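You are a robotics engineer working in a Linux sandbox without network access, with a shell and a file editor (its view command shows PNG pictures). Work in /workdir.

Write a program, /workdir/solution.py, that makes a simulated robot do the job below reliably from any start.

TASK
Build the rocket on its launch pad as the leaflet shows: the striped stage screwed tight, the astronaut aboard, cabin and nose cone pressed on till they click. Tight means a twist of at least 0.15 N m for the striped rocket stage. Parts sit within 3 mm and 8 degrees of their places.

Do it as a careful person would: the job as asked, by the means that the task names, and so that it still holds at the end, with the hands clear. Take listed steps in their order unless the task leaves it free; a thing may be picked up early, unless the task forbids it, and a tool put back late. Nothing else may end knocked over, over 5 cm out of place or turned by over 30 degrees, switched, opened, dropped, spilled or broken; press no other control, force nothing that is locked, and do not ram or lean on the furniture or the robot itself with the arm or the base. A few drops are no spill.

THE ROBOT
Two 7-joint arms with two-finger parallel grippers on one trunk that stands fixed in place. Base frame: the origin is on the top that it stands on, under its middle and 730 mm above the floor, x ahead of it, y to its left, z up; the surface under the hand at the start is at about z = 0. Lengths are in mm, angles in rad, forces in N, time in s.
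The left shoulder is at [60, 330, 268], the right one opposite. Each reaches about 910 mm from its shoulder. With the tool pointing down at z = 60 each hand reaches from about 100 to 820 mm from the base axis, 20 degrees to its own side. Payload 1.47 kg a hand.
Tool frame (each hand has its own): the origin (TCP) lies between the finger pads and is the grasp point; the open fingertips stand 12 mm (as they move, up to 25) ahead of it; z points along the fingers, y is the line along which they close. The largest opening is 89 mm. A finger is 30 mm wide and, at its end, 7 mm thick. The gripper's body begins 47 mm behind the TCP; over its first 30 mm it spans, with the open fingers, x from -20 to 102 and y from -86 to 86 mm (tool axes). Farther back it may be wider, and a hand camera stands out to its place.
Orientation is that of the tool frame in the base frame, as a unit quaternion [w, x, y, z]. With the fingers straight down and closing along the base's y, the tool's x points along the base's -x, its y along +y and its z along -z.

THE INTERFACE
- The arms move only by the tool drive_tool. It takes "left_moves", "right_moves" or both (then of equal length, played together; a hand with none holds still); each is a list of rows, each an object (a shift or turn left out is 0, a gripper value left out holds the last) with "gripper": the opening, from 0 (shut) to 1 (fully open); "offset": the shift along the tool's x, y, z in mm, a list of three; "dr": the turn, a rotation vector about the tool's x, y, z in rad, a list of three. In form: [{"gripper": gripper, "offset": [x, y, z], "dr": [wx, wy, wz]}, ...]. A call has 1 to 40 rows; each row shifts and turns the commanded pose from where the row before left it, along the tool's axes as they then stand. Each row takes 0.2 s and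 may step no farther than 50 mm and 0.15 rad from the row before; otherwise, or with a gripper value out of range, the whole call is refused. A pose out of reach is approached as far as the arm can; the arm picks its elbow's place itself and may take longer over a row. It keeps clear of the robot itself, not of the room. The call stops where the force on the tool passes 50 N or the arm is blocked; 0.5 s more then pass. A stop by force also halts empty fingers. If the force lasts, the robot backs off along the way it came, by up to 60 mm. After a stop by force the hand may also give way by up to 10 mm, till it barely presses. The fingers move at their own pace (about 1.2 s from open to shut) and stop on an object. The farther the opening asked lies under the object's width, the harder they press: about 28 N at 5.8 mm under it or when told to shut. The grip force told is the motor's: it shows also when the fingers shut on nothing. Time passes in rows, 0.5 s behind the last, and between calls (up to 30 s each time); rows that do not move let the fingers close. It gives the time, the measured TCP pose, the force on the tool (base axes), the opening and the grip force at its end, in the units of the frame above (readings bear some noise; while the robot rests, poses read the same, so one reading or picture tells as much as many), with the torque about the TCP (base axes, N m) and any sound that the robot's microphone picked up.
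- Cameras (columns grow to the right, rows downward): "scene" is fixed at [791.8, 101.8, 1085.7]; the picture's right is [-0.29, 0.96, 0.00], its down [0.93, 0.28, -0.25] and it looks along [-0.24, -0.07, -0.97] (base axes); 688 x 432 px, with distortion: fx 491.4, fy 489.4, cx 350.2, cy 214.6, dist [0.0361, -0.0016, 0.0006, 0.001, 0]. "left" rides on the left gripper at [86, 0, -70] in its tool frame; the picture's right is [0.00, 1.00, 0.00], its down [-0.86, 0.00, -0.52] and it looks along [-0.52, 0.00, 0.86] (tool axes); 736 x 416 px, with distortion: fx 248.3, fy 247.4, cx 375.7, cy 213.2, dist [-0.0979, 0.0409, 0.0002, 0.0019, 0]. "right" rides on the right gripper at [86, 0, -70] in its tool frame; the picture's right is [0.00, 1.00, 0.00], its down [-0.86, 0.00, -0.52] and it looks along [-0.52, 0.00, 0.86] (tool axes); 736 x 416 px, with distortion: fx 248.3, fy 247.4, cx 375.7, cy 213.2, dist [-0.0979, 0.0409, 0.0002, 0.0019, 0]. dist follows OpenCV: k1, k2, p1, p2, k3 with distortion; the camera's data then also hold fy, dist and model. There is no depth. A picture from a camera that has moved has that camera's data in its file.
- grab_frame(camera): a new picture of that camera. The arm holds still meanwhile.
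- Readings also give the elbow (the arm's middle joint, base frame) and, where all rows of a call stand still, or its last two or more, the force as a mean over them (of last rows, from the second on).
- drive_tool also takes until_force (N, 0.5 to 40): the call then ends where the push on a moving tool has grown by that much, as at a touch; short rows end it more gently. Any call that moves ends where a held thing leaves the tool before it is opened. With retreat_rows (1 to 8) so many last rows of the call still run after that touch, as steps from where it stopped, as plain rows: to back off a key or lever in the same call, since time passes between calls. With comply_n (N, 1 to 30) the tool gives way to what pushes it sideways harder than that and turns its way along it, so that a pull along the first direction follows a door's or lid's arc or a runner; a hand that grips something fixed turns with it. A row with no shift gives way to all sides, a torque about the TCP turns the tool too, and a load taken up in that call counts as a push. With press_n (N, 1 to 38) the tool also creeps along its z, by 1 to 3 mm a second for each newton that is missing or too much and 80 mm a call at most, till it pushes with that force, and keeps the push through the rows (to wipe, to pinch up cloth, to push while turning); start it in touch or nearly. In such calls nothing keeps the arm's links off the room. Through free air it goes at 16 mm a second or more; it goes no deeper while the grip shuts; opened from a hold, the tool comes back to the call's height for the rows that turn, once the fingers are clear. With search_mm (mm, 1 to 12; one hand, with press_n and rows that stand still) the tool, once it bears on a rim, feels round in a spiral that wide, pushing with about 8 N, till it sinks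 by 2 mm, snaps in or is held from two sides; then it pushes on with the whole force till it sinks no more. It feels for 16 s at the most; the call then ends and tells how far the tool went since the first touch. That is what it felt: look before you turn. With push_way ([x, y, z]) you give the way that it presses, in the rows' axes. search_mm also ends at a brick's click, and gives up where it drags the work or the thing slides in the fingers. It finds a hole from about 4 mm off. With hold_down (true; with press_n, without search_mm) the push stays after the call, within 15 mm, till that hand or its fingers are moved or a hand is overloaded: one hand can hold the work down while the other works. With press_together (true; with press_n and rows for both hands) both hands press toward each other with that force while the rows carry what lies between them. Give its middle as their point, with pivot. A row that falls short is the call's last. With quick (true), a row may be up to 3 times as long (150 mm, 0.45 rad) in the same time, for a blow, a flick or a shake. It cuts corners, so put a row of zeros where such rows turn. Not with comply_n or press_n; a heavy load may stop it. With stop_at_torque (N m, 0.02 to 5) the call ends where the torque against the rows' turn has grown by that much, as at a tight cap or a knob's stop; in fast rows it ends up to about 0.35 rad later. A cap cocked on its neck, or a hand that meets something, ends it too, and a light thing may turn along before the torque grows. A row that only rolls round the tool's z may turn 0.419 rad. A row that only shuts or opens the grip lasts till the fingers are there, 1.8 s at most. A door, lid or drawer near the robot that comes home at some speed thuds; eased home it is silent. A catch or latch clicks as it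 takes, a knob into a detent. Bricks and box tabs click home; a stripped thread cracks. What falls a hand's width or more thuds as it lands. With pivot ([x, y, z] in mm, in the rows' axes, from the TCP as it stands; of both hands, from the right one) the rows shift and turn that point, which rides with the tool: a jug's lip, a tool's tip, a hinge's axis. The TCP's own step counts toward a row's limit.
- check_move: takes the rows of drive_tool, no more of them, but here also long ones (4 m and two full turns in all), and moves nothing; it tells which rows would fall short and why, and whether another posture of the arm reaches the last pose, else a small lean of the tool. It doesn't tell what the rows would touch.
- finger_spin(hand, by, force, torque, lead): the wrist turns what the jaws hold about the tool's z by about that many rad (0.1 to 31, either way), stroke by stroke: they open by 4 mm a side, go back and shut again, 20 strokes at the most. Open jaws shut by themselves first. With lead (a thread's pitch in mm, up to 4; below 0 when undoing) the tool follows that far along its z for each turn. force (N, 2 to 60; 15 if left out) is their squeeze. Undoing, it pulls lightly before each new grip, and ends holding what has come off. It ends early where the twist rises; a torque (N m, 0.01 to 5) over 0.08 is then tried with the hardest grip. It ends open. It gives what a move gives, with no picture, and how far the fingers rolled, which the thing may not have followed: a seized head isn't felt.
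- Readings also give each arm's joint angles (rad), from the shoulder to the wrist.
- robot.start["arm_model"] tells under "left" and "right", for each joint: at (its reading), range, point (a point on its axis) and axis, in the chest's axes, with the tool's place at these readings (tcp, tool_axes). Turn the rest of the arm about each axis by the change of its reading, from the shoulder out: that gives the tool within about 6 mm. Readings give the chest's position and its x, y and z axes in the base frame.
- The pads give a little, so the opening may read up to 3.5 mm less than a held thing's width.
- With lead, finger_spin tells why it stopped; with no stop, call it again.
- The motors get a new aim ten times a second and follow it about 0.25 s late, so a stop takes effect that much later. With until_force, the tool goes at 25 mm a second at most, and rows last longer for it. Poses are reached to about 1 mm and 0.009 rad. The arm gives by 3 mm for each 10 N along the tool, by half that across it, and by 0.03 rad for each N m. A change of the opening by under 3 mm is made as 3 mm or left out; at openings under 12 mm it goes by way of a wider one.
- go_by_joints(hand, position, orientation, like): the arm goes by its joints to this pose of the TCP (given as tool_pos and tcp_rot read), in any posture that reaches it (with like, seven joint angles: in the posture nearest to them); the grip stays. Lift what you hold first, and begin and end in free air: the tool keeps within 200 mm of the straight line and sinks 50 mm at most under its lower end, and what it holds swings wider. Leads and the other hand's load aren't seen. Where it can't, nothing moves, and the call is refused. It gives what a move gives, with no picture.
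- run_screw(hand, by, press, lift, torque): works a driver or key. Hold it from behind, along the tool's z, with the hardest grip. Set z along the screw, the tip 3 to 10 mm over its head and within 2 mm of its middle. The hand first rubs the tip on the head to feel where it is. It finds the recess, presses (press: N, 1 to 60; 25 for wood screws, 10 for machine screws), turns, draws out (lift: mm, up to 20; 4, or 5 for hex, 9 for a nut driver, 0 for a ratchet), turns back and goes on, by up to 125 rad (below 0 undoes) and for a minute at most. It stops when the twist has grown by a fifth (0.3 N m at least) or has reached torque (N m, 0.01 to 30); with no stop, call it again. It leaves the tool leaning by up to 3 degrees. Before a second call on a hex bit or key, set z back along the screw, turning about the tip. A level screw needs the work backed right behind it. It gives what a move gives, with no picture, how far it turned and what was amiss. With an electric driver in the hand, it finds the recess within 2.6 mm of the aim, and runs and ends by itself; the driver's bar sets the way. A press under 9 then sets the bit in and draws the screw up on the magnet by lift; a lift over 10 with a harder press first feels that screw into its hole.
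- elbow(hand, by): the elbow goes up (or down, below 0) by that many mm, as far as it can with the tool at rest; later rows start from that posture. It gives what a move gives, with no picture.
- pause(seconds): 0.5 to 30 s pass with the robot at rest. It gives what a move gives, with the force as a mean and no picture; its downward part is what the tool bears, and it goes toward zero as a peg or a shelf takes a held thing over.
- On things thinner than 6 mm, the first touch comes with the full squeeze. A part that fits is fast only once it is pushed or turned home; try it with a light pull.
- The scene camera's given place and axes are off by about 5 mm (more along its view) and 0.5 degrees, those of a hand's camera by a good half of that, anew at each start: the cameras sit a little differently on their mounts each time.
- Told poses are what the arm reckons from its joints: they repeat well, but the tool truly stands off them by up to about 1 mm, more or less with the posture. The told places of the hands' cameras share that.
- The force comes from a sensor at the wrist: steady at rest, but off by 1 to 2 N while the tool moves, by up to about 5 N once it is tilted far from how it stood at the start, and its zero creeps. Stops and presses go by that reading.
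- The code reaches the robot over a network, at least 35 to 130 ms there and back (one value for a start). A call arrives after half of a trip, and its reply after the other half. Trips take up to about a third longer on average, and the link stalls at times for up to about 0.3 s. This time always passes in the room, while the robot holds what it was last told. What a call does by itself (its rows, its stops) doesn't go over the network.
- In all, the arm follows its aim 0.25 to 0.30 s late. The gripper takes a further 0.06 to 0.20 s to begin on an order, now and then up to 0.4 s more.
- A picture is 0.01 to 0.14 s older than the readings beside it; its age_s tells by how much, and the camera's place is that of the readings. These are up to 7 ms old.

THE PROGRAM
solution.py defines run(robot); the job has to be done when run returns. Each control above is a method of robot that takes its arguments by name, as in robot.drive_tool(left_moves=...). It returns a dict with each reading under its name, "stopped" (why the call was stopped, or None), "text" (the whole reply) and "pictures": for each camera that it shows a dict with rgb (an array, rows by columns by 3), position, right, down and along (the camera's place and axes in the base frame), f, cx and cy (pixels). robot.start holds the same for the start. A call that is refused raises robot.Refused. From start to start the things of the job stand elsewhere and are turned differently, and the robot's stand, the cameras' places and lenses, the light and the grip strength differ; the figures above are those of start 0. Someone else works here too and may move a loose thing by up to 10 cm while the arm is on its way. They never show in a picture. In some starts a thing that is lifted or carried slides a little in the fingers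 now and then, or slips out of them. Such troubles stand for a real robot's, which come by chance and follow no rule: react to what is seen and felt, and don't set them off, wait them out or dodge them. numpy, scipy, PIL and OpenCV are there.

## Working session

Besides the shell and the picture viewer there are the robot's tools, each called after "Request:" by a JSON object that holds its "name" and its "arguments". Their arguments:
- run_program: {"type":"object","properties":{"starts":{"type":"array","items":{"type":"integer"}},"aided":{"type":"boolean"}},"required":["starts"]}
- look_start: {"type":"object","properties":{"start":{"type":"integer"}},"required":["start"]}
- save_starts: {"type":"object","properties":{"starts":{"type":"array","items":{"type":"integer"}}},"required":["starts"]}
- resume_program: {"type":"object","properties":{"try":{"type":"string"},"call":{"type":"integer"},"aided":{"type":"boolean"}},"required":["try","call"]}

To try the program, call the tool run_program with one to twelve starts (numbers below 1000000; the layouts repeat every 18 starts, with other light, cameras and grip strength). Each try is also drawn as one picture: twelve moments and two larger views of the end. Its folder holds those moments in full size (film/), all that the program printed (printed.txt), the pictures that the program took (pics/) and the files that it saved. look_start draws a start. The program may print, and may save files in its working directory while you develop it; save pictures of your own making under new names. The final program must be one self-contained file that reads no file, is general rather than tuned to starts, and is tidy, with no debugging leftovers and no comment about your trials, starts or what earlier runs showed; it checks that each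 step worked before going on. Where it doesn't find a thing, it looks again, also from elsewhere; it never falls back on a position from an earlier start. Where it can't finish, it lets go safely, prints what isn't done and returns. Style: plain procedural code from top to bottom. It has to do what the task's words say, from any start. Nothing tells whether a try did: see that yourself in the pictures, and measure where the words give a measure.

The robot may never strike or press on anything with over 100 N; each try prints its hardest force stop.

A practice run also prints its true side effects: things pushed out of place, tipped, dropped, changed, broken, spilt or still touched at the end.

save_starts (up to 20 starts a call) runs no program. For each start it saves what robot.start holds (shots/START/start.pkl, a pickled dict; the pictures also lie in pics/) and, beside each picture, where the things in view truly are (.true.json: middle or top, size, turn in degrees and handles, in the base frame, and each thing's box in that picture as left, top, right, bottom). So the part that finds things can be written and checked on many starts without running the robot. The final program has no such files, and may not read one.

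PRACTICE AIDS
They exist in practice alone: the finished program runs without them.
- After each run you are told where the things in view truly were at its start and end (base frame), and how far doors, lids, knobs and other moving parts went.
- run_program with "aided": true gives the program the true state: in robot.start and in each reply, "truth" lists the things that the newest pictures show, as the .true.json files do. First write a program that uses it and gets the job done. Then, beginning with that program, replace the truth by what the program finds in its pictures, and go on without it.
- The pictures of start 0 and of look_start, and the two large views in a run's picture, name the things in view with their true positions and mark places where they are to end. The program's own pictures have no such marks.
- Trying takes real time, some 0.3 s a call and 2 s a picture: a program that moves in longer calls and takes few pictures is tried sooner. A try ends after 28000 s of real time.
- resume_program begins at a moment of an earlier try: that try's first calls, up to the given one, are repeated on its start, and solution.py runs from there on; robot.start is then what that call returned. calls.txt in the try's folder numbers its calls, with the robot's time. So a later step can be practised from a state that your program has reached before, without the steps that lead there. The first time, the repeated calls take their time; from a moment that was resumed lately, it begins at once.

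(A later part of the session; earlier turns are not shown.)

View /workdir/tmp/a.png

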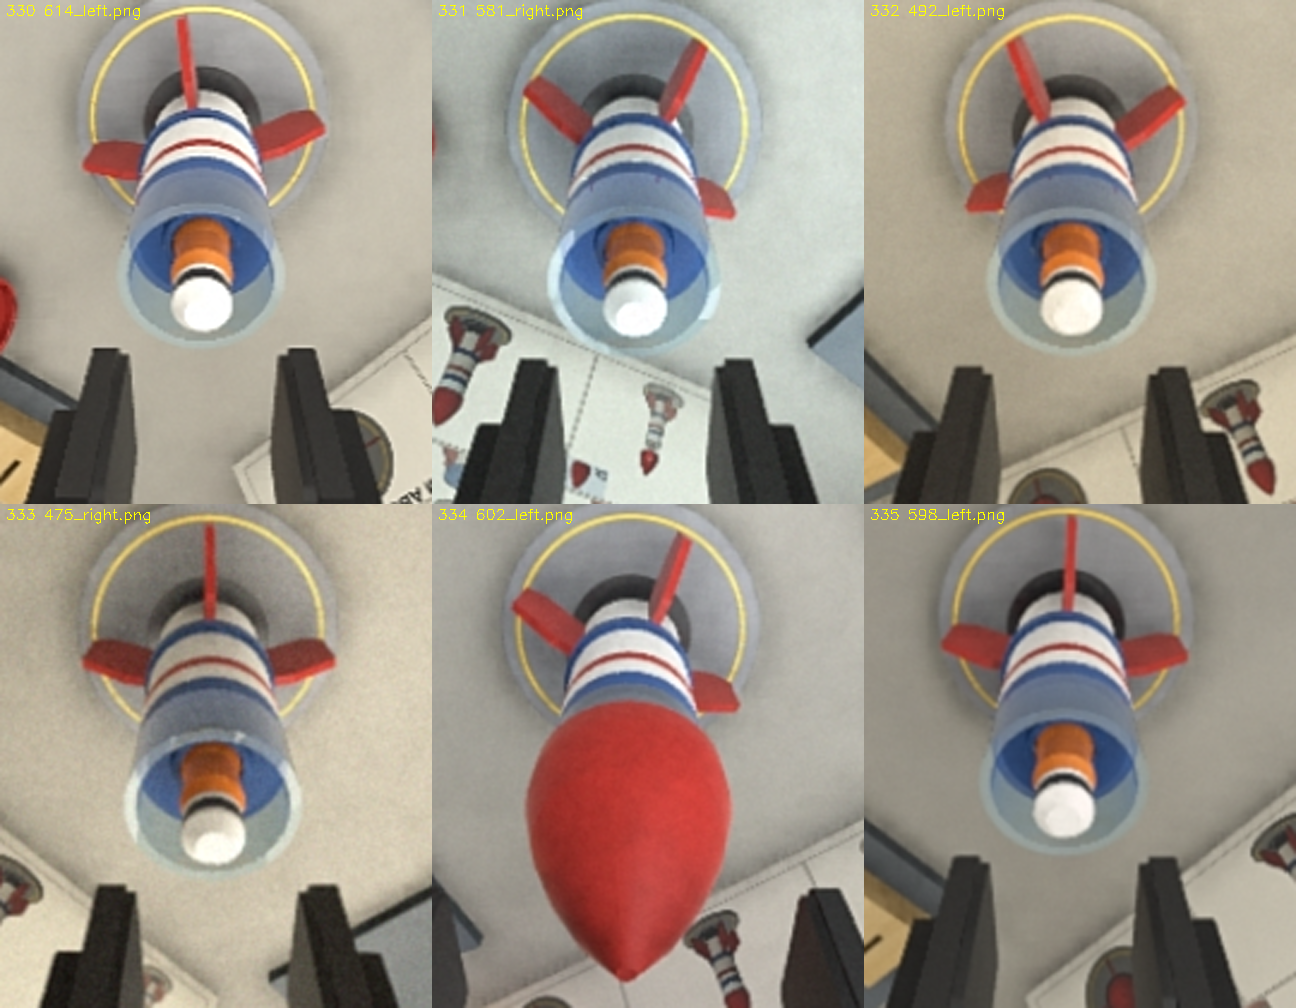

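View /workdir/runs/052_start330/film.png

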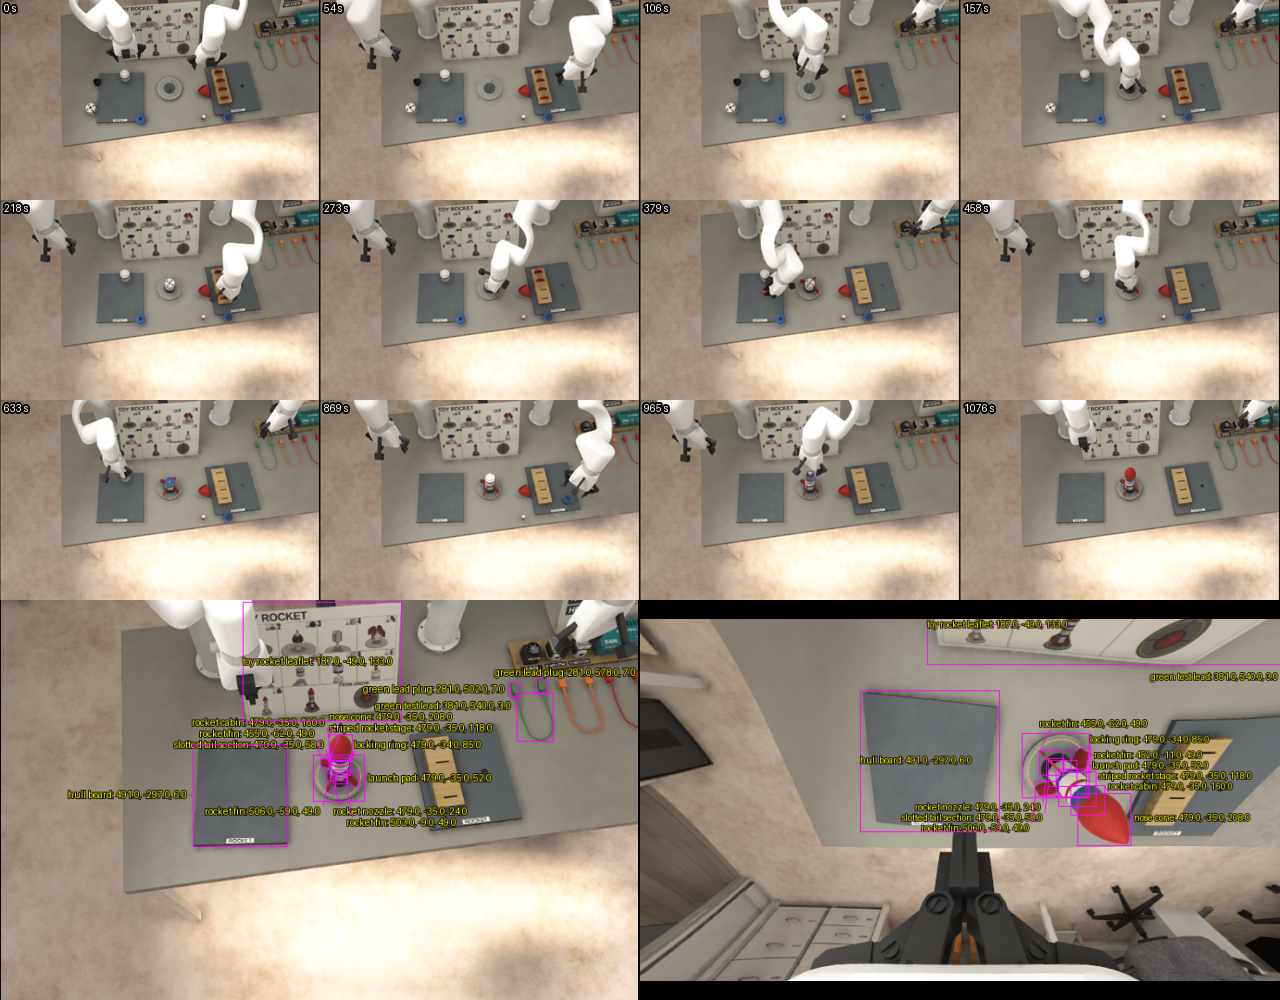

